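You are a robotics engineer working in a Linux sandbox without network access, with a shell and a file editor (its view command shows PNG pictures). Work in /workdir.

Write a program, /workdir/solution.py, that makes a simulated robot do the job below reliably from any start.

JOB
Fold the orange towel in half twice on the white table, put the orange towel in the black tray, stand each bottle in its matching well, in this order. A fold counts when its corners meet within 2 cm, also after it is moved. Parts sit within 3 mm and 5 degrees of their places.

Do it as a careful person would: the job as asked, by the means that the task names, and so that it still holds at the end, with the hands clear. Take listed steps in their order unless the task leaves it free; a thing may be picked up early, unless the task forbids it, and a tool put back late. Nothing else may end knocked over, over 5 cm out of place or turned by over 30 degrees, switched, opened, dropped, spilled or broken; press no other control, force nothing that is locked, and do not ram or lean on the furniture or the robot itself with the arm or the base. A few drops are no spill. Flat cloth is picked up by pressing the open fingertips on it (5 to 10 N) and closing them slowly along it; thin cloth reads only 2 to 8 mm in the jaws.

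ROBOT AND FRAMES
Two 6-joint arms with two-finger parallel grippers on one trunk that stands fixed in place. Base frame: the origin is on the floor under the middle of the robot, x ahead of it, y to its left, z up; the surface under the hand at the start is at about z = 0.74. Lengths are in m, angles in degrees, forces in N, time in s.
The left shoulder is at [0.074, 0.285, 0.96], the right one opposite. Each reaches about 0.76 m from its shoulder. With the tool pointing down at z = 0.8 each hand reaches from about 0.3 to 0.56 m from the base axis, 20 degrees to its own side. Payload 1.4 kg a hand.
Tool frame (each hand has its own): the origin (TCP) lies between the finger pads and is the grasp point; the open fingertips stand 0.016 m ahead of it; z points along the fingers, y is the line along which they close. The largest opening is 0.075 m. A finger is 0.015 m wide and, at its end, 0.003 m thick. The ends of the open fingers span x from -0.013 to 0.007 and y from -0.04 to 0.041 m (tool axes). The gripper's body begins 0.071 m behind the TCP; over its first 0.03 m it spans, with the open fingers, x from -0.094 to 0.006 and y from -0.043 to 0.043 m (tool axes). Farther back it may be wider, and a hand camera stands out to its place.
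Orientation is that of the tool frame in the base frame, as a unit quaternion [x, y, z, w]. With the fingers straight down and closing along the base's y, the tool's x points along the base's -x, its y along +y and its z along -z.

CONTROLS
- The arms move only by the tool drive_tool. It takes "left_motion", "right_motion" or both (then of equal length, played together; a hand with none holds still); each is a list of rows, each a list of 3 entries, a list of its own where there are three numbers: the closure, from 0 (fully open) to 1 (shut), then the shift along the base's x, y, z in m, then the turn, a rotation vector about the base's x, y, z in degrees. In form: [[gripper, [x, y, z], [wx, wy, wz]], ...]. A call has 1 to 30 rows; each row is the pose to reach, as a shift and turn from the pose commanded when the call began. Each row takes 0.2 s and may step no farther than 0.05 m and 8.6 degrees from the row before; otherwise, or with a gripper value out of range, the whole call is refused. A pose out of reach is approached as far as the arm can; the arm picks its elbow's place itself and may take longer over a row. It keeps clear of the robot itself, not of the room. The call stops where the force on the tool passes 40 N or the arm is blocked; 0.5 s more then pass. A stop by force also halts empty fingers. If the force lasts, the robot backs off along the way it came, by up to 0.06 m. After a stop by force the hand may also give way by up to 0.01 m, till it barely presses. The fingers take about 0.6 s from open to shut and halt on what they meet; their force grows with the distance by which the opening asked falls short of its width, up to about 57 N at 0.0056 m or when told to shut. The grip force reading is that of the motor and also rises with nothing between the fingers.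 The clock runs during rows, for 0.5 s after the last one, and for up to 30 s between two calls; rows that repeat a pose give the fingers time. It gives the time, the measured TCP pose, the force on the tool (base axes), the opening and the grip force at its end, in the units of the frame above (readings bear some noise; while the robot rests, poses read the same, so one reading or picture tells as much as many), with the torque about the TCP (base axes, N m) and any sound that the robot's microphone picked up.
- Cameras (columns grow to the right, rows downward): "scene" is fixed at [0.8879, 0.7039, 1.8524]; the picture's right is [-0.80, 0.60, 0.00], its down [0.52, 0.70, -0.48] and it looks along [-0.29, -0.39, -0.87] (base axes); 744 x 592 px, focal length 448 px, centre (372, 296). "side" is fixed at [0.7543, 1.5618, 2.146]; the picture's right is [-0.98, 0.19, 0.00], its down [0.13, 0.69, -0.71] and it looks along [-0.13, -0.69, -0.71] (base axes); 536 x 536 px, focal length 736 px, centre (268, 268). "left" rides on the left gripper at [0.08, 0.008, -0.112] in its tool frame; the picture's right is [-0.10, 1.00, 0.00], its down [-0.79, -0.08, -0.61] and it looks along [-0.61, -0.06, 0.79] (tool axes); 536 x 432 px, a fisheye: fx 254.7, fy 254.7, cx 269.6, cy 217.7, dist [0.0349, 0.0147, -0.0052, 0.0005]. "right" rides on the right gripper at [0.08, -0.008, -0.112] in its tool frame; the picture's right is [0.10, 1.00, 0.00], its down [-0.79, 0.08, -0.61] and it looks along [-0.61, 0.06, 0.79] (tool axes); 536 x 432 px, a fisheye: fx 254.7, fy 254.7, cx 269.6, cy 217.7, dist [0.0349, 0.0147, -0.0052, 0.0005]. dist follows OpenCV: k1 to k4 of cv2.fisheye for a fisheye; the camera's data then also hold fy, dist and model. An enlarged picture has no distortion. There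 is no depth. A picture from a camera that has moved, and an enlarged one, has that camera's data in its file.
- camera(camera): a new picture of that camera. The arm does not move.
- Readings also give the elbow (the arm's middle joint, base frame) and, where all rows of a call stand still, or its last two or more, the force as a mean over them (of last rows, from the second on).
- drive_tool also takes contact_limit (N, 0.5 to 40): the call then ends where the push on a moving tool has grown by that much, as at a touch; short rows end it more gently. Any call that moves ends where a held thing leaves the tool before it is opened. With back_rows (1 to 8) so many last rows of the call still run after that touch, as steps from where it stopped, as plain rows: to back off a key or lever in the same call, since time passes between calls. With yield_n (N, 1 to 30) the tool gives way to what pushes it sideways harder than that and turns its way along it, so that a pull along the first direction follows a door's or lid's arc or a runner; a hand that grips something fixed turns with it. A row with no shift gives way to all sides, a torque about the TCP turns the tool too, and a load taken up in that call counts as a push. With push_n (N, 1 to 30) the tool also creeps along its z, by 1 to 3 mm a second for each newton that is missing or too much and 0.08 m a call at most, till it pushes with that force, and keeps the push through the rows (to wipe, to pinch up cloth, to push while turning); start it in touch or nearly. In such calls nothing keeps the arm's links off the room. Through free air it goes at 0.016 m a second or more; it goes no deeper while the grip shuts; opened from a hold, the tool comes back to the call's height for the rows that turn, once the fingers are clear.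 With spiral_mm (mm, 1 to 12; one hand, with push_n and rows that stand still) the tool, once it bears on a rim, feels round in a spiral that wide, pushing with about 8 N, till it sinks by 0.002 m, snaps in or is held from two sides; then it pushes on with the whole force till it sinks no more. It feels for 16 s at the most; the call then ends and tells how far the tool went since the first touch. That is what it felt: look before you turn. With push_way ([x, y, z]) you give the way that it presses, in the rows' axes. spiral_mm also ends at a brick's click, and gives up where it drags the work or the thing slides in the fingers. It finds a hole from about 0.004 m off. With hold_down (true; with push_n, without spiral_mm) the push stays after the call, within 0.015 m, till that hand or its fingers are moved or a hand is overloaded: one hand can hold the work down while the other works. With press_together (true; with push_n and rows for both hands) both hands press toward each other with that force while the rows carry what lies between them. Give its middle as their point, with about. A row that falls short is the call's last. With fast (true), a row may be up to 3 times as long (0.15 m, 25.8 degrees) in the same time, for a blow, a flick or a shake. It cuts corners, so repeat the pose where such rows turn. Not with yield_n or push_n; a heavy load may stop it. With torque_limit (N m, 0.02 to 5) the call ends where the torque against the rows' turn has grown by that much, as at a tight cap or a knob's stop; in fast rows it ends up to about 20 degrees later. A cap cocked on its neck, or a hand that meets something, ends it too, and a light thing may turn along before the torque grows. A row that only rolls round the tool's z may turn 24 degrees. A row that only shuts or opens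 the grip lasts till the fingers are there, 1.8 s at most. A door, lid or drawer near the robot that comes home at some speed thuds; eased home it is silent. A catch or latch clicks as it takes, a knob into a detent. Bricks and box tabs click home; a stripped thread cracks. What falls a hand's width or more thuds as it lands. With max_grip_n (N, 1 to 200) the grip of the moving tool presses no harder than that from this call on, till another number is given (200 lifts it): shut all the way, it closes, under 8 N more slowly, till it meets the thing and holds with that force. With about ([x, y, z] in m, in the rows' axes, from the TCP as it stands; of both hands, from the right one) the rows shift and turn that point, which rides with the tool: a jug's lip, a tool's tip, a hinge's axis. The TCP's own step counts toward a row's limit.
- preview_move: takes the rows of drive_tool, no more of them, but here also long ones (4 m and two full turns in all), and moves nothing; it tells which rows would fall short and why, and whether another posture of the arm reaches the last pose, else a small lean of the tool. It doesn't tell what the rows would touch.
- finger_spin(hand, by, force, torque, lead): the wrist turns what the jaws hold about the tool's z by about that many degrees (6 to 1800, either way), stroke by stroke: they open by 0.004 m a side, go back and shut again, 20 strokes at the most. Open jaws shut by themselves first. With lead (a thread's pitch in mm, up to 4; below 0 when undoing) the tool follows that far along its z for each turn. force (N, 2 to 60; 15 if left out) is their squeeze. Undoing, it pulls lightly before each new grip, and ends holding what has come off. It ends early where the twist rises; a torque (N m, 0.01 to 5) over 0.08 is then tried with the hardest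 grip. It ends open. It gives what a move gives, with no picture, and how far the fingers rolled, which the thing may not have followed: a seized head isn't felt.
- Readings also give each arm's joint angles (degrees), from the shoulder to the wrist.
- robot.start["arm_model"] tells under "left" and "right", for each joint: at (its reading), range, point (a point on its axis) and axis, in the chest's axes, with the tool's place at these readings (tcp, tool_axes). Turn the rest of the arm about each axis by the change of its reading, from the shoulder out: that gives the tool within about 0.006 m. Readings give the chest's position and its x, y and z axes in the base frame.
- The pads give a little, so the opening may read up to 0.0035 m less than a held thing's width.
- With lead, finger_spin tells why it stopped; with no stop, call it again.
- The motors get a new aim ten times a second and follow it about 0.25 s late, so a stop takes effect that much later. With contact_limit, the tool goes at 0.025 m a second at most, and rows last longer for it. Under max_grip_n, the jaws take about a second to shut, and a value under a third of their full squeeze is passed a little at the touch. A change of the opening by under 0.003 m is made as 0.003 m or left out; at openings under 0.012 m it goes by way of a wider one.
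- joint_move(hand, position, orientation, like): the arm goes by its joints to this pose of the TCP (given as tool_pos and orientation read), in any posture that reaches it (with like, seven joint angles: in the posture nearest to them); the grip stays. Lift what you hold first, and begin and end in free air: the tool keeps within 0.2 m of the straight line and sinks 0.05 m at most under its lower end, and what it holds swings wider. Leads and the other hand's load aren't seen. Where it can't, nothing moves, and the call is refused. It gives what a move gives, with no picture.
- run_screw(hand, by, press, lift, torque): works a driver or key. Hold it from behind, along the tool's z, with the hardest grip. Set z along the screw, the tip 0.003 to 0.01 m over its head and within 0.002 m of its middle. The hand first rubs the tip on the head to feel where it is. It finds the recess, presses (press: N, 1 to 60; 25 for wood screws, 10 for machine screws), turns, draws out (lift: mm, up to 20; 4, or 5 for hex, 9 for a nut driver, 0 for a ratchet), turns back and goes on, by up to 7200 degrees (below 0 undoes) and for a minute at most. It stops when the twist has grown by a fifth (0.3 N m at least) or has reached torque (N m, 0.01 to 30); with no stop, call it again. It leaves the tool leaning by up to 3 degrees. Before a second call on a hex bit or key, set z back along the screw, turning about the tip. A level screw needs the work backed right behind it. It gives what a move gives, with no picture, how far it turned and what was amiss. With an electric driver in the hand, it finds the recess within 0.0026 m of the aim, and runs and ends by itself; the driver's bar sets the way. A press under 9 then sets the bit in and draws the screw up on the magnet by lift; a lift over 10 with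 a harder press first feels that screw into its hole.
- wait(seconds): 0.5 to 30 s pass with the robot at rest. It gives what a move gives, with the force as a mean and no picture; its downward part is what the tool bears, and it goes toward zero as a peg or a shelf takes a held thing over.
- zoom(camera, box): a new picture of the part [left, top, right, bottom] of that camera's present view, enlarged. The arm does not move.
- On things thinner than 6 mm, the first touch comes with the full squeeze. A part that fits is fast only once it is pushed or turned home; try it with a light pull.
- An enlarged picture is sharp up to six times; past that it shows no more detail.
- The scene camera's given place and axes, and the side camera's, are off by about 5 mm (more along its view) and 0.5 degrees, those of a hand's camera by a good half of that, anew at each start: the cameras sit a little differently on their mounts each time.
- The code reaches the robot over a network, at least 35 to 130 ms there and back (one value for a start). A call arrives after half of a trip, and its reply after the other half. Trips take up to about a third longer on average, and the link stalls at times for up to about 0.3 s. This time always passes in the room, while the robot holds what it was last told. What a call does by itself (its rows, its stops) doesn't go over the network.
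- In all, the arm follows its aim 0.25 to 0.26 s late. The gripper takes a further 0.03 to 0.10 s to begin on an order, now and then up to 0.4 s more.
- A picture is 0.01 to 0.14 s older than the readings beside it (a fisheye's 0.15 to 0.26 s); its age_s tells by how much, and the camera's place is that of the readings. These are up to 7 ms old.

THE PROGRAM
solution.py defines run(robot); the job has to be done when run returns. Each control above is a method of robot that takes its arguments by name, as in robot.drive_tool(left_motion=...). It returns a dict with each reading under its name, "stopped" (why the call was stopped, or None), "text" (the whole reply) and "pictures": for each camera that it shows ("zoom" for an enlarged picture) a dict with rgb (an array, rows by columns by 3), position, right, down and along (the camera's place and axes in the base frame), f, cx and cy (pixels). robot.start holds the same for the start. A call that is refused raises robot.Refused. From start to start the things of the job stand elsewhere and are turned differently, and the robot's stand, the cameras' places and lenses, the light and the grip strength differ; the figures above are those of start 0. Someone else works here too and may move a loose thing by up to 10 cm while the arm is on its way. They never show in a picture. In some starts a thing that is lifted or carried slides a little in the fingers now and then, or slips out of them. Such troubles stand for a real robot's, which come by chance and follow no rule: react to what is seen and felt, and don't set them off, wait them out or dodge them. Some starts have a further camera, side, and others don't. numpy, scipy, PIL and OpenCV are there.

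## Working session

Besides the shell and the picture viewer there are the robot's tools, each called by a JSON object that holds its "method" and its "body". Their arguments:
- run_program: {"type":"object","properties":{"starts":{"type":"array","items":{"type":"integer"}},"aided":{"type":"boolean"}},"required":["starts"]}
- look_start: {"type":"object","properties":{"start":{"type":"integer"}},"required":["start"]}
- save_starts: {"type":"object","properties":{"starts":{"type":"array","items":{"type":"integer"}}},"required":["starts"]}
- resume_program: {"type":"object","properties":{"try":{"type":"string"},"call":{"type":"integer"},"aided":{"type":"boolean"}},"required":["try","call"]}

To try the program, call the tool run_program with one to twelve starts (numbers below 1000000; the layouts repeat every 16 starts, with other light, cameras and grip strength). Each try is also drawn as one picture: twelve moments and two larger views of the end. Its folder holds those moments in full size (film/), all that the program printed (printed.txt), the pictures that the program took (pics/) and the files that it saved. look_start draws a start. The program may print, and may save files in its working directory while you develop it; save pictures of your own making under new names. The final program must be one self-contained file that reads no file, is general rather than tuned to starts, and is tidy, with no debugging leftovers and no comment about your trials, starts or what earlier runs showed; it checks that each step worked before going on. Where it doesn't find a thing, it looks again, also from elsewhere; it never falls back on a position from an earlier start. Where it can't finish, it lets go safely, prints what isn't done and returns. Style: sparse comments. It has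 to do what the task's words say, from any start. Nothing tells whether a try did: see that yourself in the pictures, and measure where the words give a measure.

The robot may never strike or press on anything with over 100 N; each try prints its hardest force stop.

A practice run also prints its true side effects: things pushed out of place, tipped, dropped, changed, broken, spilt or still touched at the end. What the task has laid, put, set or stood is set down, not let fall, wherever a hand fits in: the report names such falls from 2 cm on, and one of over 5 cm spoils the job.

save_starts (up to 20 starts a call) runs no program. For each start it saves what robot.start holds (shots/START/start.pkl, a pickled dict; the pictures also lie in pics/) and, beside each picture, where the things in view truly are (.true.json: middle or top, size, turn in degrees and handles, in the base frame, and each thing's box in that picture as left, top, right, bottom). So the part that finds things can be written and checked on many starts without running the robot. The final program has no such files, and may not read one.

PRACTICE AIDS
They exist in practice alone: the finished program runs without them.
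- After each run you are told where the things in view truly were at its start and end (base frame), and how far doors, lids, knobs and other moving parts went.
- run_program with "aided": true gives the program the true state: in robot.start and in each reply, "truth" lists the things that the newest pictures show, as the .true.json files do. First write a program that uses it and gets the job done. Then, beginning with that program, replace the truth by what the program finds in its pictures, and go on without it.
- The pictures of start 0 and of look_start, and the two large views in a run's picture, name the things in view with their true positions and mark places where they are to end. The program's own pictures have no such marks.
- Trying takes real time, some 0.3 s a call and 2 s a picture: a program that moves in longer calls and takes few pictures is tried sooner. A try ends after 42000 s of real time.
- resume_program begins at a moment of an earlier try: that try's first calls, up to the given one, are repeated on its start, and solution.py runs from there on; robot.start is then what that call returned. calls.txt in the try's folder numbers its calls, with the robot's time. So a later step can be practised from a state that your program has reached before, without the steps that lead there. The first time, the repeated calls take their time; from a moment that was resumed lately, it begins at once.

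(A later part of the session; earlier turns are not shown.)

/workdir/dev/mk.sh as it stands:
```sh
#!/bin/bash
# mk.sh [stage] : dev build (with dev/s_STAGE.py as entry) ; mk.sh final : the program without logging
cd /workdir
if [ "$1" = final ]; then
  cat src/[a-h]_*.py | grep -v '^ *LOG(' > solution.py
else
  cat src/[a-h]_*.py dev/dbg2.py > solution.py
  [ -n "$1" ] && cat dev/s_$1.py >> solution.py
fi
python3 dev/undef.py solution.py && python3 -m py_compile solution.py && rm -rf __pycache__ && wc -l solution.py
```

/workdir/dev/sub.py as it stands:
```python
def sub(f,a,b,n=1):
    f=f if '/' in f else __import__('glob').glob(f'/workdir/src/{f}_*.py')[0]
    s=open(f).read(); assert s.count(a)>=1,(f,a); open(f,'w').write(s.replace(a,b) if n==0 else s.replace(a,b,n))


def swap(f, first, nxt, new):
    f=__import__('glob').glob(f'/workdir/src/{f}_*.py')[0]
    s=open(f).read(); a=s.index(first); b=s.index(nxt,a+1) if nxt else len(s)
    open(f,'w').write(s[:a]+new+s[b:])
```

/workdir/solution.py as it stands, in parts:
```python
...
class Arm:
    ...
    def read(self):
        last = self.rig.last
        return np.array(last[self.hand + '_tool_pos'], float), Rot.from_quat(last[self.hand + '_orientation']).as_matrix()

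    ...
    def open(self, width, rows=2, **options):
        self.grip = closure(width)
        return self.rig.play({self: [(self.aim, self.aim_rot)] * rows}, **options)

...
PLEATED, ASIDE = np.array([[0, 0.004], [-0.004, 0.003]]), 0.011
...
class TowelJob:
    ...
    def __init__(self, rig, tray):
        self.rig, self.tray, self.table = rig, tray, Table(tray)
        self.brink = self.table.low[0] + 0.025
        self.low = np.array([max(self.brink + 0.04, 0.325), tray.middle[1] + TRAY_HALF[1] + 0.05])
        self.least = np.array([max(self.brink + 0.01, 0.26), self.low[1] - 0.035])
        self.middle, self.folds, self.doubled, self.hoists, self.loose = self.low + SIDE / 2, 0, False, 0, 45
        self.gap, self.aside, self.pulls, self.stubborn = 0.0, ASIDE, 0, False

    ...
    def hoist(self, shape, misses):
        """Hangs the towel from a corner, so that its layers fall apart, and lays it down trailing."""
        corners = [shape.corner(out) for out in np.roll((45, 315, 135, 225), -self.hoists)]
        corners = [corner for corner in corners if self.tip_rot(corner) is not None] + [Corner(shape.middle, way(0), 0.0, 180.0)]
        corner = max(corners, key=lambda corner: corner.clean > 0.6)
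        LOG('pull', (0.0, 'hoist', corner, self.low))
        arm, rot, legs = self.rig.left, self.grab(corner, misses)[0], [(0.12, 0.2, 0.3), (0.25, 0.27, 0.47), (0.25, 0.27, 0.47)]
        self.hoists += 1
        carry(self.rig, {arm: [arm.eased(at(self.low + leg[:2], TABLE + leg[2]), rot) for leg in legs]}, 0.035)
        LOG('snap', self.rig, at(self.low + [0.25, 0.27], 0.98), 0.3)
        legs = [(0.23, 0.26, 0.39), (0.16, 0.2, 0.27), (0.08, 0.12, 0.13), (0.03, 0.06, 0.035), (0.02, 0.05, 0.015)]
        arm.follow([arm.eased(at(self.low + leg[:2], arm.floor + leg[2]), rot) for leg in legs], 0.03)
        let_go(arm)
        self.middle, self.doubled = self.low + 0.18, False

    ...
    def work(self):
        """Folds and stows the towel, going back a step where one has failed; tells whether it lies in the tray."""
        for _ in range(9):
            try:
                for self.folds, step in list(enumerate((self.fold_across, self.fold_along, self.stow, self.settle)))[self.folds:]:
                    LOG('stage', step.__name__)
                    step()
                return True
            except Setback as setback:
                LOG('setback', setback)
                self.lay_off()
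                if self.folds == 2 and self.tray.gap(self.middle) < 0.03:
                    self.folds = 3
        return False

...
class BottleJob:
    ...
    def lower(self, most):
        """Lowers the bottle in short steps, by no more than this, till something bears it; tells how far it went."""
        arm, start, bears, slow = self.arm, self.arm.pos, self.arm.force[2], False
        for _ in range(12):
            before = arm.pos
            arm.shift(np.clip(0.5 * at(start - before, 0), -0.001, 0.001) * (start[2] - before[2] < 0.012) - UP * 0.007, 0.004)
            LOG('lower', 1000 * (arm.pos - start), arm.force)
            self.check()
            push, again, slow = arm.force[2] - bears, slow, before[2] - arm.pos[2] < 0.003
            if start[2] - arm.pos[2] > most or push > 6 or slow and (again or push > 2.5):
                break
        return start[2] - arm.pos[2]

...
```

```bash
cd /workdir && sed -n 240,325p src/f_towel.py; cat src/h_run.py
```

```text
        for shift in ([0, 0], [0.15, 0], [0, 0.2], [0, -0.25], [0.2, 0.2]):
            view, first = self.rig.left.overlook(at(points, TABLE)), shape is None
            seen = Shape.find(view, points.mean(0), table=self.table)
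            shape = seen if first or seen and seen.hidden.mean() < shape.hidden.mean() + 0.02 else shape
            if shape is None:
                points = self.low + SIDE / 2 + shift + box_rim(np.array([0.2, 0.2]), 3)
            elif first and shape.area > 0.75 * SIDE ** 2 and any(c.clean < 0.3 and shape.masked(c.tip) for c in shape.quad.values()):
                points = np.concatenate([tip + box_rim(np.array([0.02, 0.02]), 1) for tip in shape.oblong()[0]])
            elif first and (shape.hidden.mean() > 0.15 or shape.hidden[shape.rim[:, 0] < shape.middle[0]].any()
                            or shape.area < 0.065 and dist(view.pos[:2], shape.middle) > 0.16):
                points = (shape.rim + unit(shape.rim - shape.middle) * (0.06 * shape.hidden[:, None] + 0.01))[::15]
            else:
                break
        if shape is None:
            raise Setback('the towel is not to be seen')
        self.middle = shape.middle
        LOG('shape', shape)
        return shape

    def ready(self, shape):
        """Whether the hands can take the near corners, and the towel lies flat or, where pulls do not help, can be shaken out."""
        right, left, base = shape.quad['NR'], shape.quad['NL'], self.rig.right.kin.base
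        spread = shape.flat or self.stubborn and shape.whole(right, left)
        return (spread and abs(heading(left.tip - right.tip) - 90) < 22 and right.tip[1] > self.low[1] - 0.042
                and min(right.tip[0], left.tip[0]) > max(self.brink, 0.275)
                and dist(right.tip, base) < 0.572 and HeldEdge(self.rig, self.tray, right, left, 1).reachable)

    def tip_rot(self, corner):
        """How the left hand takes the towel at a point of its rim; None where it can't, as beside the tray or over the table's edge."""
        if corner.tip[0] > max(self.brink - 0.005, 0.22) and self.tray.gap(corner.tip - 0.02 * corner.out) > 0.03:
            return grip_rot(self.rig.left, corner.tip, heading(corner.out), SLACK)

    def unfurling(self, shape, pulled):
        """Corners worth dragging while the towel is rumpled, each with its goal, the best first."""
        corners = dict(shape.quad, L=shape.extreme(way(90), 1.0 if pulled else 0.012))
        goals = {'NR': [0, 0.035], 'NL': [0.02, 0.51], 'FL': [0.36, 0.5], 'FR': [SIDE + 0.03, 0.02], 'L': [0.28, 0.52]}
        if not pulled and shape.area < 0.5 * SIDE ** 2:
            wishes = [('L', 0.1)]
        elif corners['NR'].clean < 0.3:
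            wishes = [('FL', 0.09), ('NR', 0.05)]
        elif corners['NL'].clean < 0.3:
            wishes = [('NR', 0.14), ('FR', 0.09), ('NL', 0.06)]
        else:
            wishes = [('NR', 0.06), ('FR', 0.09), ('NL', 0.12)]
        spent = pulled[-2:] if set(pulled[-2:]) in ({'NR', 'FL'}, {'NL', 'FR'}) else pulled[-1:]
        for name, least in wishes + [(name, 0.04) for name in ('FL', 'FR', 'NR', 'NL', 'L')]:
            corner, goal = corners[name], self.low + goals[name]
            if name not in spent and dist(goal, corner.tip) > least and unit(goal - corner.tip) @ corner.out > -0.2:
                yield name, corner, goal

    def tautening(self, shape, pulled, choosy):
        """As unfurling, for a towel that is nearly flat; it is drawn only about along a diagonal, as any other pull pleats it."""
        corners, pulls = shape.quad, []
        across = dict(zip(corners, np.roll([c.tip for c in corners.values()], 2, 0)))
        lacks = {name: SIDE * 2 ** 0.5 - 0.015 - dist(c.tip, across[name]) for name, c in corners.items()}
        for name, corner in corners.items():
            if corner.clean > 0.25 and not (choosy and (name in pulled[-1:] or not shape.flat and lacks[name] < max(lacks.values()) - 0.008)):
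                out = unit(corner.tip - across[name])
                place = self.low + [0.005, -0.008] + SIDE / 2 * (1 + 2 ** 0.5 * way(DIAGONALS[name]))
                along = max((place - corner.tip) @ out, 0.03 if shape.flat else 0.035 + max(lacks[name], 0.01) * 0.8 + 0.005 * np.clip(len(pulled) - 5, 0, 8))
                aside = np.clip((place - corner.tip) @ way(heading(out) + 90), -0.7 * along, 0.7 * along)
                goal = corner.tip + along * out + aside * way(heading(out) + 90)
                pulls.append((dist(goal, place) + 0.05 * pulled[-4:].count(name), name, corner, goal))
        return [pull[1:] for pull in sorted(pulls, key=lambda pull: pull[0])]

    def within_reach(self, goal):
        base, goal = self.rig.left.kin.base, np.clip(goal, self.least, self.table.high - 0.03)
        return base + unit(goal - base) * min(dist(goal, base), 0.7)

    def next_pull(self, shape, pulled):
        """The corner to drag next and where to; dragging unfurls whatever trails behind."""
        nearly = shape.area > 0.78 * SIDE ** 2 and sum(c.clean > 0.25 for c in shape.quad.values()) > 1
        pulls = self.tautening(shape, pulled, True) + self.tautening(shape, pulled, False) if nearly else []
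        for name, corner, goal in itertools.chain(pulls, self.unfurling(shape, pulled)):
            if (goal > self.least).all() and self.tip_rot(corner) is not None:
                LOG('pull', (0.0, name, corner, self.within_reach(goal)))
                return name, corner, self.within_reach(goal)
        return 'C', Corner(shape.middle, way(0), 0.0, 180.0), self.low + SIDE / 2

    def grab(self, corner, misses):
        """Pinches a corner with the left hand, farther in if it is ragged or was missed; gives the hand's turn and how far in."""
        rot = self.tip_rot(corner)
        inset, *how = (0.015, 0.06, tip_near, 0.007) if corner.clean > 0.6 and not misses else (0.03 + 0.01 * min(misses, 3), 0.07, None, 1)
        pinch(self.rig.left, corner, -corner.out * inset, rot, *how)
        return rot, inset

def find_tray(arm, known=None):
    """Looks for the tray where it was last seen, else all over the table."""
    middle = known.middle[:2] if known else np.array([0.4, -0.1])
    for shift in ([0, 0], [0, 0.06], [0.08, 0], [-0.08, 0], [0, -0.1], [0.1, 0.1], [-0.08, 0.1]):
        view = arm.overlook(at(middle + shift + box_rim(TRAY_HALF + (0 if known else 0.03), 3), TABLE + RIM / 2))
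        tray = Tray.find(view, known and known.colours)
        if tray:
            return tray.levelled()
    raise Setback('the tray is not to be seen')


def true_arms(rig):
    """Finds the offsets of both arms' joints from several views of the tray, and gives the tray."""
    arms, sights = [rig.right, rig.left], []
    rig.left.park()
    tray = find_tray(rig.right)

    def misfit(x):
        level, rows = turn(UP, x[14]), [x[:12] / 0.03, x[14:]]
        for i, read, middle, rot in sights:
            pos, turned = arms[i].kin.offset_pose(*read, x[6 * i:6 * i + 6])
            rows += [(pos + turned @ middle - at(x[12:14], TABLE + RIM)) / 0.003,
                     cv2.Rodrigues(turned @ rot @ level.T)[0].ravel() / [0.01, 0.01, 0.005]]
        return np.concatenate(rows)

    x = np.concatenate([np.zeros(12), tray.middle[:2], [0.0]])
    for i, arm in enumerate(arms):
        for pose in arm.vantages(tray.outline, 5):
            arm.travel(*pose, MAX_OPEN)
            seen = Tray.find(arm.look(), tray.colours)
            LOG('tray', arm.hand, seen and 1000 * seen.middle, seen and Rot.from_matrix(seen.rot).as_rotvec(degrees=True))
            if seen:
                sights.append((i, arm.read, (seen.middle - arm.pos) @ arm.rot, arm.rot.T @ seen.rot))
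                x = least_squares(misfit, x, loss='soft_l1', f_scale=2).x
                arm.correct(x[6 * i:6 * i + 6])
        arm.park()
    rig.right.correct(x[:6])
    tray = Tray(at(x[12:14], TABLE + RIM), x[14], tray.colours)
    LOG('offsets', np.degrees(x[:6]), np.degrees(x[6:12]), 1000 * x[12:14], x[14], np.abs(misfit(x)).mean())
    LOG('keep', rig, tray)
    return tray


def run(robot):
    rig, undone = Rig(robot), ['fold the towel and put it in the tray', 'stand the bottles in their wells']
    try:
        towel = TowelJob(rig, true_arms(rig))
        if towel.work():
            del undone[0]
            LOG('stage', 'bottles')
            undone = [f'stand the {colour} bottle in its well' for colour in BottleJob(rig, towel.tray, towel.table).stand_all()]
            if towel.gap > 0.02:
                undone.append('make the corners of the towel meet')
    except Setback as setback:
        print('Stopped:', setback)
    for arm in (rig.right, rig.left):
        arm.park()
    print('Not done: ' + '; '.join(undone) if undone else 'Done.')
```

```bash
cd /workdir && cat src/e_cloth.py
```

```text
Corner = namedtuple('Corner', 'tip out clean opening')
DIAGONALS = {'NR': 225, 'NL': 135, 'FL': 45, 'FR': 315}
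LAYER, SLIGHT = 0.006, 0.0185
ONE_LAYER, TWO_LAYERS, ROLLED = np.array([[0.001, 0.005], [0.002, 0.008], [0.005, 0.01]])


class Shape:
    """The outline of the towel as it lies, running anticlockwise, and its corners."""
    STEP = 0.002

    def __init__(self, rim, hidden, area):
        self.rim, self.hidden, self.area = rim, hidden, area
        self.middle = (rim.min(0) + rim.max(0)) / 2
        self.corners = self._corners()

    @classmethod
    def find(cls, view, middle, half=0.42, z=TABLE + 0.005, table=None):
        cell = half / 220
        grid = at(lattice(middle[:2] - half, middle[:2] + half, cell), z)
        seen = (view.sample(view.clear, grid) > 0.5).astype(np.uint8)
        seen[[0, -1]], seen[:, [0, -1]] = 0, 0
        if table:
            seen[~table.holds(grid, -0.03)] = 0
        cloth = cv2.GaussianBlur(view.sample(view.tint('orange'), grid), (0, 0), 1.0) * seen > 0.5
        rims = cv2.findContours(cloth.astype(np.uint8), cv2.RETR_EXTERNAL, cv2.CHAIN_APPROX_NONE)[0]
        rim = max(rims, key=cv2.contourArea, default=None)
        if rim is None or cv2.contourArea(rim) < 400:
            return None
        cols, rows = rim[::-1, 0].T
        points, hidden = grid[rows, cols, :2], cv2.erode(seen, np.ones((5, 5), np.uint8))[rows, cols] == 0
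        points = (np.roll(points, 1, 0) + points + np.roll(points, -1, 0)) / 3
        run = np.concatenate([[0], np.cumsum(np.linalg.norm(np.diff(points, axis=0), axis=1))])
        even = np.stack([np.interp(np.arange(0, run[-1], cls.STEP), run, c) for c in (*points.T, hidden)], -1)
        return cls(even[:, :2], even[:, 2] > 0, cv2.contourArea(rim) * cell ** 2)

    def _corners(self):
        n = len(self.rim)
        back, ahead = (unit(np.roll(self.rim, k, 0) - self.rim) for k in (10, -10))
        bend = np.degrees(np.arctan2(back[:, 1] * ahead[:, 0] - back[:, 0] * ahead[:, 1], (back * ahead).sum(1))) % 360
        corners = []
        for i in np.flatnonzero((bend < 150) & (bend <= np.min([np.roll(bend, k) for k in range(-10, 11)], 0))):
            if self.hidden[np.arange(i - 6, i + 7) % n].any():
                continue
            arms, rough = [], 0.0
            for side in (-1, 1):
                index = (i + side * np.arange(3, 26)) % n
                points = self.rim[index[~self.hidden[index]]]
                arms.append(unit(points[len(points) // 2:].mean(0) - points[:len(points) // 2].mean(0)))
                rough = max(rough, np.abs((points - points.mean(0)) @ [-arms[-1][1], arms[-1][0]]).max())
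            opening = (heading(arms[0]) - heading(arms[1])) % 360
            clean = ramp(abs(opening - 88), 32, 10) * ramp(rough, 0.005, 0.0018)
            corners.append(Corner(self.rim[i], -way(heading(arms[1]) + opening / 2), float(clean), opening))
        return [corner for corner in corners if corner.opening < 160]

    def nearest(self, point):
        return self.rim[np.linalg.norm(self.rim - point, axis=1).argmin()]

    def masked(self, point):
        return (np.linalg.norm(self.rim[self.hidden] - point, axis=1) < 0.05).any()

    def extreme(self, out, band=1.0):
        """The part of the outline that lies farthest in one direction, within a band through its centroid, as a corner."""
        sums = cv2.moments(self.rim.astype(np.float32))
        beside = np.abs((self.rim - np.array([sums['m10'], sums['m01']]) / sums['m00']) @ [-out[1], out[0]]) > band
        reach = self.rim @ out - beside - 9 * self.hidden
        return Corner(self.rim[reach > reach.max() - 0.003].mean(0), out, 0.0, 170.0)

    def corner(self, toward):
        """What serves best as the corner that points about this way."""
        out = way(toward)
        return max(self.corners + [self.extreme(out)],
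                   key=lambda c: c.clean + 0.4 * ramp(c.opening, 150, 100) + 0.8 * c.out @ out + 10 * c.tip @ out)

    def quad(self):
        return {name: self.corner(out) for name, out in DIAGONALS.items()}

    def neighbour(self, name, steps):
        """The tip of the corner that comes so many steps after this one."""
        names = list(DIAGONALS)
        return self.quad[names[names.index(name) + steps - 4]].tip

    def lack(self, name, steps):
        return SIDE * (1, 2 ** 0.5)[steps == 2] - dist(self.quad[name].tip, self.neighbour(name, steps))

    def whole(self, a, b):
        """Whether two corners are square and a full side apart, with a straight edge between them."""
        return min(a.clean, b.clean) > 0.25 and abs(dist(a.tip, b.tip) - SIDE) < 0.033 and self.strays(b.tip, a.tip) < 0.017

    @property
    def flat(self):
        corners = list(self.quad.values())
        return all(map(self.whole, corners, corners[1:] + corners[:1]))

    def oblong(self):
        """The corners of the least rectangle round it, near right, near left, far left, far right, and how full that is."""
        middle, size, spin = cv2.minAreaRect(self.rim.astype(np.float32))
        box = cv2.boxPoints((middle, size, spin)).astype(float)
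        return np.array([box[(box @ way(out)).argmax()] for out in (225, 135, 45, 315)]), self.area / (size[0] * size[1])

    def strays(self, a, b):
        """How far the outline departs from the straight line, on its way from one point to another."""
        i, j = (np.linalg.norm(self.rim - p, axis=1).argmin() for p in (a, b))
        index = np.arange(i, i + (j - i) % len(self.rim) + 1) % len(self.rim)
        return np.abs((self.rim[index] - a) @ way(heading(b - a) + 90))[~self.hidden[index]].max(initial=0)


def tip_near(view, guess, out, z, radius, band=1.0):
    """The outermost bit of towel around a point, or None where the towel does not end there; z gives its lower and upper face."""
    grid = lattice(guess - radius, guess + radius, 0.001)
    around = (np.linalg.norm(grid - guess, axis=-1) < radius) & (np.abs((grid - guess) @ [-out[1], out[0]]) < band)
    cloth = np.all([view.sample(view.tint('orange'), at(grid, level)) > 0.5 for level in z], 0) & around
    count, labels, stats, _ = cv2.connectedComponentsWithStats(cv2.morphologyEx(cloth.astype(np.uint8), cv2.MORPH_OPEN, np.ones((3, 3), np.uint8)))
    if count < 2 or stats[1:, cv2.CC_STAT_AREA].max() < 30:
        return None
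    points = grid[labels == 1 + stats[1:, cv2.CC_STAT_AREA].argmax()]
    reach = points @ out
    tip = points[reach > reach.max() - 0.0012].mean(0)
    return tip if dist(tip, guess) < radius - 0.004 and view.sample(view.clear, at([tip + 0.004 * out], z[1]))[0] > 0.5 else None


def edge_near(view, guess, out, z, radius):
    """Where the towel ends on the line through a point."""
    seen = tip_near(view, guess, out, z, radius, 0.004)
    return None if seen is None else guess + out * ((seen - guess) @ out)


def corner_near(view, guess, out, z, radius):
    """Where the outermost edges of a corner would meet, whichever layer they belong to."""
    guess = tip_near(view, guess, out, z, radius)
    if guess is None:
        return None
    sides = way(heading(out) + np.array([45, -45]))
    edges = [edge_near(view, guess - 0.022 * other, side, z, 0.025) for side, other in (sides, sides[::-1])]
    return guess + sum(side * ((edge - guess) @ side) for side, edge in zip(sides, edges) if edge is not None)


def ledge(view, tip, side, other, z, deepest):
    """How far the top layer's edge lies in from the outline on one side of a corner; an edge is sharper than a wrinkle."""
    depths, rows = np.arange(0, deepest, 0.0005), np.arange(0.016, 0.036, 0.001)
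    light, sharp = np.log(view.rgb[..., 0] + 0.05), 0
    for slope in np.arange(-0.5, 0.51, 0.05):
        line = tip - rows[:, None, None] * (other + slope * side) - (depths[:, None] - 0.022 * slope) * side
        near, far = (view.sample(light, at(line - gap * side, z)) - view.sample(light, at(line + gap * side, z)) for gap in (0.0012, 0.0036))
        sharp = np.maximum(sharp, np.percentile(near - far / 3, 25, axis=0))
    return depths[sharp > 0.07].max(initial=0.0015) - 0.0015


def ledges(arm, tip, sides, layers):
    """Looks at a corner of so many layers; gives its place and what its top layer lacks on each of its two sides."""
    view, z = arm.peer(tip), arm.floor + LAYER * layers
    LOG('view', 'peer', view, tip, heading(sides.sum(0)), layers // 2, arm.floor)
    seen = corner_near(view, tip, unit(sides.sum(0)), [z, z], 0.07)
    if seen is None:
        LOG('gap', np.full(2, -1))
        return tip, np.zeros(2)
    short = np.array([ledge(view, seen, *sides, z, 0.05), ledge(view, seen, *sides[::-1], z, 0.028)])
    LOG('gap', 1000 * short)
    return seen, short


def grip_rot(arm, point, yaw, slack=(0,), bank=np.eye(3), least=-20):
    """A turn of the hand that reaches the table here and closes about across yaw, or None."""
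    best = (-1e9, None)
    for off, tilt in itertools.product(slack, range(least, 43, 4)):
        rot = bank @ tool_rot(yaw + off, tilt)
        margin = min(arm.margin(at(point, z) - rot @ TIPS, rot) for z in (TABLE - 0.012, TABLE + 0.05))
        score = min(margin, 25) - 0.1 * abs(tilt) - 0.1 * abs(wrap(off, 180)) - 0.01 * abs(wrap(yaw + off - arm.radial(point)))
        best = max(best, (score, rot, margin), key=lambda b: b[0])
    return best[1] if best[2] > 14 else None


def pinch(arm, corner, offset, rot, width, locate, within=0.003, faces=ONE_LAYER):
    """Presses the open fingertips down at an offset from a corner of the towel and shuts them along the table.

    Gives the corner and where the fingers met. The corner is measured anew close by, unless it is too ragged for that (locate is None).
    """
    if rot is None:
        raise Setback('the towel is out of reach')
    drop = abs(rot[2, 1]) * width / 2
    pose = lambda xy, z: (at(xy, z + drop + abs(rot[2, 0]) * TIP_HALF) - rot @ TIPS, rot)
    hover = corner.tip + offset - 0.015 * rot[:2, 0]
    arm.travel(*arm.eased(at(hover, TABLE + 0.1), rot), width)
    arm.follow([arm.eased(at(hover, TABLE + 0.05 + drop), rot, 12)], 0.03)
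    view = arm.look()
    seen = locate and locate(view, corner.tip, corner.out, arm.floor + faces, 0.045)
    tip = corner.tip if seen is None else seen
    beyond, *inside = view.sample(view.tint('orange'), at(tip - corner.out * np.array([[-0.035], [0.02], [0.04], [0.06]]), TABLE))
    if max(inside) < 0.5 or locate and beyond > 0.5:
        raise Setback('the towel is not where it was')
    LOG('hover', arm.hand, 1000 * (tip - corner.tip))
    give = float(np.clip(0.06 * dist(tip, arm.kin.base) ** 2, 0.005, 0.012))
    aim, deep = tip + offset + (arm.aim - arm.pos)[:2], np.clip(arm.floor, TABLE - 0.003, TABLE + 0.003) - give - 0.001
    for attempt in range(4):
        arm.follow([pose(aim, deep + 0.04)], 0.02)
        arm.follow([pose(aim, deep)], 0.008)
        view = locate and arm.look()
        if abs(arm.lowest - TABLE) > 0.03:
            raise Setback('the hand did not get down to the table')
        arm.floor = arm.lowest
        seen = locate and locate(view, tip, corner.out, arm.floor + faces, 0.03)
        tip = tip if seen is None else seen
        miss = tip + offset - arm.tips[:2]
        LOG('touch', arm.hand, 'floor', arm.floor, 'miss', 1000 * miss, seen is None, rig_force(arm))
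        if attempt == 3 or np.linalg.norm(miss) < within and arm.floor - deep > give / 2:
            break
        aim, deep = aim + miss, min(arm.floor - give, TABLE)
        arm.shift(UP * (arm.floor + 0.025 - deep))
    wanted = 8 if drop < 0.003 else 3
    if arm.force[2] > wanted + 5:
        deep = max(deep, arm.floor - max(0.003, (arm.floor - deep) * (wanted + 3) / arm.force[2]))
    for _ in range(3):
        if arm.force[2] > wanted:
            break
        deep, before = deep - 0.004, arm.floor
        arm.follow([pose(aim, deep)])
        arm.floor = arm.lowest
        if before - arm.floor < 0.0015:
            break
    shut = arm.shut_along([pose(aim, deep - drop * ramp(row, 0.5, 10)) for row in range(1, 14)], 3, max_grip_n=40)
    grip = arm.tips[:2]
    LOG('shut', arm.hand, 1000 * (arm.tips - at(tip + offset, arm.floor)), rig_force(arm))
    arm.follow([pose(aim, arm.floor + 0.025 - drop)], 0.02)
    LOG('held', arm.hand, arm.width)
    if not shut or arm.width < 0.001:
        raise Setback('the fingers did not catch the towel')
    return tip, grip


def scoop(arm, corner, offset, rot, width, locate, faces, ample=0.0):
    """A pinch with a banked hand, tried up to three times, each a little otherwise, till it holds an ample thickness."""
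    if rot is None:
        raise Setback('the towel is out of reach')
    closing = rot[:2, 1] * math.copysign(1, rot[:2, 1] @ offset)
    for left, deeper, bank in ((2, 0, 0), (1, 0.003, -2), (0, 0, 2)):
        try:
            held = pinch(arm, corner, offset + deeper * closing, leaning(heading(closing), bank) @ rot, width, locate, faces=faces)
            if arm.width > ample or not left:
                return held
            let_go(arm)
        except Setback as setback:
            LOG('setback', setback)
            let_go(arm)
            if not left:
                raise


def let_go(arm, width=0.04, back=np.zeros(2)):
    arm.open(width, max_grip_n=200)
    arm.shift(at(back, 0.015))
    arm.travel(*arm.eased(at(arm.tips, TABLE + 0.12), arm.aim_rot))


def square_up(arm, tip, across):
    """While the top one of four layers falls short at the loose corner, pinches it up alone and carries it out; gives what it lacks."""
    sides, floor, carried = way([across - 90, across]), arm.floor, 0
    for width in (0.032, 0.034, 0.036, 0.034, None):
        tip, short = ledges(arm, tip, sides, 4)
        if np.linalg.norm(short) < SLIGHT or carried == 2 or not width:
            return np.linalg.norm(short)
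        spot = Corner(tip - (short + [0.016, 0.032]) @ sides, sides[0], 0.0, 180.0)
        with contextlib.suppress(Setback):
            grip = pinch(arm, spot, np.zeros(2), tool_rot(across - 90, 10), width, None, 1)[1]
            if arm.width < 0.005:
                goal = grip + (short - [0.001, 0.005]) @ sides
                arm.shift(UP * 0.014, 0.01)
                for _ in range(3):
                    if dist(goal, arm.tips[:2]) > 0.003:
                        arm.shift(at(goal - arm.tips[:2], 0), 0.01)
                    LOG('at', 1000 * sides @ (arm.tips[:2] - grip))
                arm.shift(-UP * 0.016, 0.01)
                LOG('went', 1000 * sides @ (grip - spot.tip), 1000 * sides @ (arm.tips[:2] - grip), round(1000 * (arm.tips[2] - arm.floor)))
                carried += 1
            LOG('snap', arm.rig, at(spot.tip, 0.77), 0.1)
        let_go(arm)
        arm.floor = floor
```

```bash
cd /workdir && cat dev/dbg2.py; for f in su tw3 sp2; do echo "--- $f"; cat dev/s_$f.py; done; ls -d dev/src_*; diff <(grep -v '^ *LOG(' dev/src_186/f_towel.py) <(grep -v '^ *LOG(' src/f_towel.py)
```

```text
import os, pickle, traceback
np.set_printoptions(precision=4, suppress=True, linewidth=200)
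_log = open('log.txt', 'a', buffering=1)
_state = {'t': 0, 'calls': 0, 'pic': 0, 'marks': []}


def rig_force(arm):
    return arm.rig.last[arm.hand + '_contact_force']


def stack(C):
    M = (1000 * C).round().astype(int)
    print('   raw', M.tolist(), file=_log)
    if max(dist(p, q) for p in C for q in C) > 0.3 and np.ptp(C[:, 0]) > np.ptp(C[:, 1]):
        M = M[np.argsort(M[:, 0])]
        return [v.tolist() for pair in (M[:2], M[2:]) for pair in [pair[np.argsort(pair[:, 2])]] for v in (pair[0], pair[1] - pair[0])]
    if max(dist(p, q) for p in C for q in C) < 0.1:
        M = M[_state.get('order', np.argsort(M[:, 2]))]
        return ('ALL', round(1000 * max(dist(p[:2], q[:2]) for p in C for q in C)), M[0].tolist(), (M[1:] - M[0]).tolist())
    M = M[np.argsort(M[:, 1])]
    out = []
    for pair in (M[:2], M[2:]):
        pair = pair[np.argsort(pair[:, 2])]
        out += [pair[0].tolist(), (pair[1] - pair[0]).tolist()]
    return out


NAMES = {'green': 'wax', 'yellow': 'compound', 'blue': 'sealant', 'red': 'polish', 'white': 'glaze'}


def true_of(name):
    return next((t for t in _state.get('all', []) if t['name'] == name and 'centre' in t), None)


def _fmt(a):
    if isinstance(a, Bottle):
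        t = true_of(NAMES[a.colour] + ' bottle')
        return f'foot {_fmt(1000 * a.foot)} err {t and _fmt(1000 * (a.point(a.height / 2) - t["centre"]))}'
    if isinstance(a, (float, np.floating)):
        return f'{a:.4f}'
    if isinstance(a, np.ndarray) and a.size and np.abs(a).max() > 1.5:
        return str(a.round(1))
    if isinstance(a, (list, tuple)):
        return '(' + ' '.join(_fmt(b) for b in a) + ')'
    return str(a)


def LOG(tag, *a):
    if tag == 'call':
        arm, astray = a
        known = ('time', 'left_', 'right_', 'chest', 'left joints', 'right joints', 'stops so far')
        ex = ' | '.join(l for l in arm.rig.last['text'].split('\n') if not l.startswith(known))
        eye = arm.pos + arm.rot @ CAMERA
        if eye[2] - arm.floor < 0.05:
            ex = f'LOWCAM {(1000 * (eye - [0, 0, arm.floor])).round()} ' + ex
        if not (ex or astray):
            return
        a = (arm.hand, 'astray' if astray else '', 1000 * (arm.pos - arm.aim), round(angle(arm.rot, arm.aim_rot), 1), ex[:160])
    if tag in ('shape', 'pull'):
        _state['marks'].append((_state['pic'], tag, (a[0].rim, a[0].hidden, [tuple(c) for c in a[0].corners]) if tag == 'shape' else (a[0][1], tuple(a[0][2]), a[0][3])))
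        pickle.dump(_state['marks'], open('marks.pkl', 'wb'))
        a = (a[0].area / SIDE ** 2, a[0].hidden.mean(), _state.get('towel')) if tag == 'shape' else (a[0][0], a[0][1], a[0][2].tip, a[0][2].clean, a[0][3])
    if tag == 'view':
        return keep_view(a[0], [a[1]], args=a[2:])
    if tag == 'gap' and _state.get('corners') is not None:
        a = (*a, stack(_state['corners']))
    if tag == 'order':
        if _state.get('corners') is not None:
            _state['order'] = np.argsort(_state['corners'][:, 2])
        return
    if tag == 'keep':
        rig, tray = a
        pickle.dump(({x.hand: (x.offsets, x.mount) for x in (rig.left, rig.right)}, vars(tray)), open(f'/workdir/dev/starts/{start_no()}_cal.pkl', 'wb'))
        return
    if tag == 'hang' and not _state.get('hang'):
        return
    if tag in ('snap', 'hang'):
        tag = 'snap'
        if not _state.get('aided'):
            return
        rig, P, half = a
        v = rig.robot.start['pictures']['scene']
        q = np.array([v['right'], v['down'], v['along']]) @ (P - v['position'])
        c, h = np.array([v['cx'], v['cy']]) + v['f'] * q[:2] / q[2], half * v['f'] / q[2]
        H, W = v['rgb'].shape[:2]
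        rig.robot.zoom(camera='scene', box=[int(max(0, c[0] - h * W / H)), int(max(0, c[1] - h)), int(min(W, c[0] + h * W / H)), int(min(H, c[1] + h))])
        C = _state.get('corners')
        a = () if C is None else stack(C)
    if tag == 'stub':
        arm, out = a
        seen = tip_near(arm.look(), arm.tips[:2], out, arm.tips[2] + 0.003, 0.04)
        C = _state['corners']
        a = (arm.hand, None if seen is None else 1000 * (seen - arm.tips[:2]), 1000 * (C[np.linalg.norm(C - arm.tips, axis=1).argmin()] - arm.tips))
    if tag == 'side':
        if not _state.get('close'):
            return
        a[0].robot.zoom(camera='left', box=[90, 10, 450, 300])
        tag, a = 'snap', stack(_state['corners'])
    if tag == 'landed':
        if not _state.get('close'):
            return
        for arm in (a[0].left, a[0].right)[:3 - len(a)]:
            arm.look([150, 110, 390, 303])
        a = [round(arm.lowest - arm.floor, 4) for arm in (a[0].left, a[0].right)]
    if tag == 'sight':
        b, t = true_of(NAMES[a[-1]] + ' bottle'), true_of('black tray')
        if b and t:
            well = np.array(t['centre']) + turn(UP, t['yaw'] + 90) @ [(a[-2] - 2) * WELL_PITCH, WELL_ROW, 0.015]
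            a = (*a[:-2], 'true', 1000 * (well - at(b['centre'], b['foot_top_z'][0])), b['tilt'])
    if tag == 'placed':
        b, t = true_of(NAMES[a[1]] + ' bottle'), true_of('black tray')
        a = (a[1], b and (b['centre'], b['tilt']), t and (t['centre'], t['yaw']))
    if tag == 'truth':
        a = (*a, _state.get('towel'))
    print(f"[{_state['calls']} p{_state['pic']}]", tag, *map(_fmt, a), file=_log)


class Proxy:
    def __init__(self, robot):
        self._r, self.Refused = robot, robot.Refused
        self.start = robot.start
        _state['aided'] = 'truth' in self.start
        if self.start['time'] > 0.1:
            self.start.update(robot.wait(seconds=0.5))
            _state['aided'] = True
            self.start.update(pickle.load(open(f'/workdir/dev/starts/{start_no()}.pkl', 'rb')))
        else:
            os.makedirs('/workdir/dev/starts', exist_ok=True)
            pickle.dump({k: self.start[k] for k in ('arm_model', 'pictures')}, open(f'/workdir/dev/starts/{start_no()}.pkl', 'wb'))

    def __getattr__(self, name):
        def call(**k):
            assert _state['calls'] < _state.get('most', 1100), 'too many calls'
            r = getattr(self._r, name)(**k)
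            _state['calls'] += 1
            _state['t'] = r.get('time', _state['t'])
            if name in ('camera', 'zoom'):
                _state['pic'] += 1
                _state['all'] = r.get('truth', [])
                for t in r.get('truth', []):
                    if t['name'] == 'black tray' and 'centre' in t:
                        if dist(t['centre'], _state.setdefault('tray', t['centre'])) > 0.0015:
                            LOG('traymoved', 1000 * (np.array(t['centre']) - _state['tray']))
                            _state['tray'] = t['centre']
                    if t['name'] == 'orange towel' and 'own_corners' in t:
                        _state['corners'] = np.array(t['own_corners'])
                        _state['towel'] = (1000 * _state['corners'][:, :2]).round().astype(int).tolist(), t['lies_open']
            return r
        return call


def start_no():
    return int(os.getcwd().split('start')[-1].split('_')[0])


def resumed(robot):
    rig = Rig(robot)
    arms, tray = pickle.load(open(f'/workdir/dev/starts/{start_no()}_cal.pkl', 'rb'))
    for arm in (rig.left, rig.right):
        arm.offsets, arm.mount = arms[arm.hand]
        arm.aim, arm.aim_rot = arm.pos, arm.rot
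    t = Tray(tray['middle'], 0)
    vars(t).update(tray)
    return rig, t


_run = run


def run(robot):
    try:
        globals().get('stage', _run)(Proxy(robot))
        LOG('end', _state['t'])
    except Exception:
        LOG('crash', traceback.format_exc())


def cached(robot):
    if robot.start['time'] < 0.1 and not os.path.exists(f'/workdir/dev/starts/{start_no()}_cal.pkl'):
        rig = Rig(robot)
        return rig, true_arms(rig)
    rig, tray = resumed(robot)
    if robot.start['time'] < 0.1:
        rig.left.park()
        rig.right.park()
    return rig, tray


def keep_view(name, views, **more):
    pickle.dump(dict(views=[(v.pos, v.rot, v.f, v.c, v.k, v.rgb.astype(np.float16), v.clear) for v in views], corners=_state.get('corners'), **more), open(f'{name}_{_state["pic"]}.pkl', 'wb'))
--- su


def stage(robot):
    if os.path.exists(f'/workdir/dev/starts/{start_no()}_cal.pkl'):
        rig, tray = resumed(robot)
    else:
        rig = Rig(robot)
        tray = true_arms(rig)
    job = TowelJob(rig, tray)
    rig.right.look()
    LOG('order')
    job.settle()
--- tw3


def stage(robot):
    rig = Rig(robot)
    _state['most'] = 640
    TowelJob(rig, true_arms(rig)).work()
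    rig.right.park()
--- sp2


def stage(robot):
    rig = Rig(robot)
    _state['most'] = 260
    TowelJob(rig, true_arms(rig)).spread()
    LOG('stage', 'fold1')
dev/src_064
dev/src_076
dev/src_078
dev/src_083
dev/src_092
dev/src_107
dev/src_114
dev/src_124
dev/src_144
dev/src_145
dev/src_146
dev/src_147
dev/src_151
dev/src_159
dev/src_172
dev/src_173
dev/src_174
dev/src_182
dev/src_185
dev/src_186
3,7c3,7
< Hold = namedtuple('Hold', 'inset bite bank opening yaw tilt faces hem beyond')
< HOLDS_BY_LAYERS = {1: (Hold(0.024, 0.022, 4, 0.068, 0, -20, ONE_LAYER, 0.039, (0.003, -0.0135)),
<                        Hold(0.024, 0.022, 4, 0.068, 0, -20, ONE_LAYER, 0.039, (-0.0035, -0.009))),
<                    2: (Hold(0.02, 0.018, 22, 0.075, 0, 28, ROLLED, 0.0, (0.003, 0.002)),
<                        Hold(0.03, 0.027, 12, 0.072, -180, 28, TWO_LAYERS, 0.05, (0.023, 0.0085)))}
---
> Hold = namedtuple('Hold', 'inset bite bank opening yaw tilt faces ample hem beyond')
> HOLDS_BY_LAYERS = {1: (Hold(0.024, 0.022, 4, 0.068, 0, -20, ONE_LAYER, 0.0, 0.039, (0.003, -0.0135)),
>                        Hold(0.024, 0.022, 4, 0.068, 0, -20, ONE_LAYER, 0.0, 0.039, (-0.0035, -0.009))),
>                    2: (Hold(0.02, 0.018, 22, 0.075, 0, 28, ROLLED, 0.0, 0.0, (0.003, 0.002)),
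>                        Hold(0.03, 0.027, 12, 0.072, -180, 28, TWO_LAYERS, 0.0053, 0.05, (0.022, 0.0075)))}
49,50c49,51
<             tip, grip = scoop(arm, corner, *self.grips[arm], self.holds[arm].opening, corner_near, self.holds[arm].faces)
<             self.tilt[arm] = math.degrees(math.asin(arm.rot[:2, 2] @ way(self.across + self.holds[arm].yaw)))
---
>             hold = self.holds[arm]
>             tip, grip = scoop(arm, corner, *self.grips[arm], hold.opening, corner_near, hold.faces, hold.ample)
>             self.tilt[arm] = math.degrees(math.asin(arm.rot[:2, 2] @ way(self.across + hold.yaw)))
188a190,194
>     def draw_in(self, end):
>         """Lifts the edge and draws the towel along till the middle of its far edge lies here."""
>         self.sweep(self.take() + SIDE * way(self.across - 90), (SIDE - 0.015, 0.06, 15), across=self.across)
>         self.sweep(end, (0.15, 0.16, 12), (0.165, 0.24, 5))
> 
190c196
<         """Draws the towel in till the middle of its far edge lies here, folds it over and gives the gap between its corners.
---
>         """Folds the towel over and gives the gap between its corners; None if it does not lie straight.
194,195d199
<         self.sweep(self.take() + SIDE * way(self.across - 90), (SIDE - 0.015, 0.06, 15), across=self.across)
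<         self.sweep(end, (0.15, 0.16, 12), (0.165, 0.24, 5))
205,207c209
<         if self.layers == 1:
<             self.turn_over(end)
<         raise Setback('the towel did not lie down straight')
---
>         return None
257c259
<         corners = dict(shape.quad, L=shape.extreme(way(90)))
---
>         corners = dict(shape.quad, L=shape.extreme(way(90), 1.0 if pulled else 0.012))
391a394
>         """Makes a fold. An open towel that will not lie straight is turned over, and back again at the next attempt."""
393,394c396,403
<         self.gap = edge.fold(end, flat)
<         self.aside, self.middle = edge.aside, end - [SIDE / 4, 0]
---
>         edge.draw_in(end)
>         gap = None if self.face_down else edge.fold(end, flat)
>         if gap is None:
>             if edge.layers == 1:
>                 edge.turn_over(end)
>                 self.face_down = not self.face_down
>             raise Setback('the towel did not lie down straight')
>         self.gap, self.aside, self.middle = gap, edge.aside, end - [SIDE / 4, 0]
```

```bash
cd /workdir && python3 - <<'E'
exec(open('dev/sub.py').read())
sub('f', "self.gap, self.aside, self.pulls, self.stubborn = 0.0, ASIDE, 0, False", "self.gap, self.aside, self.pulls, self.stubborn, self.face_down = 0.0, ASIDE, 0, False, False")
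sub('f', "self.middle, self.doubled = self.low + 0.18, False", "self.middle, self.doubled, self.face_down = self.low + 0.18, False, False")
sub('f', "        for _ in range(9):\n            try:\n                for self.folds", "        for _ in range(12):\n            try:\n                for self.folds")
E
bash dev/mk.sh final && cp solution.py dev/final_195.py && cp -r src dev/src_195 && grep -n "LOG\|pickle\|open(" solution.py | head
```

```text
2027 solution.py
650:    def open(self, width, rows=2, **options):
664:        return shut or self.open(0, 5)
1015:    arm.open(width, max_grip_n=200)
1160:                arm.open(0.018 + self.thick, 4)
1799:        arm.open(0.0, max_grip_n=30)
1932:        arm.open(max(arm.width + 2 * PLAY, 0.055), max_grip_n=200)
```

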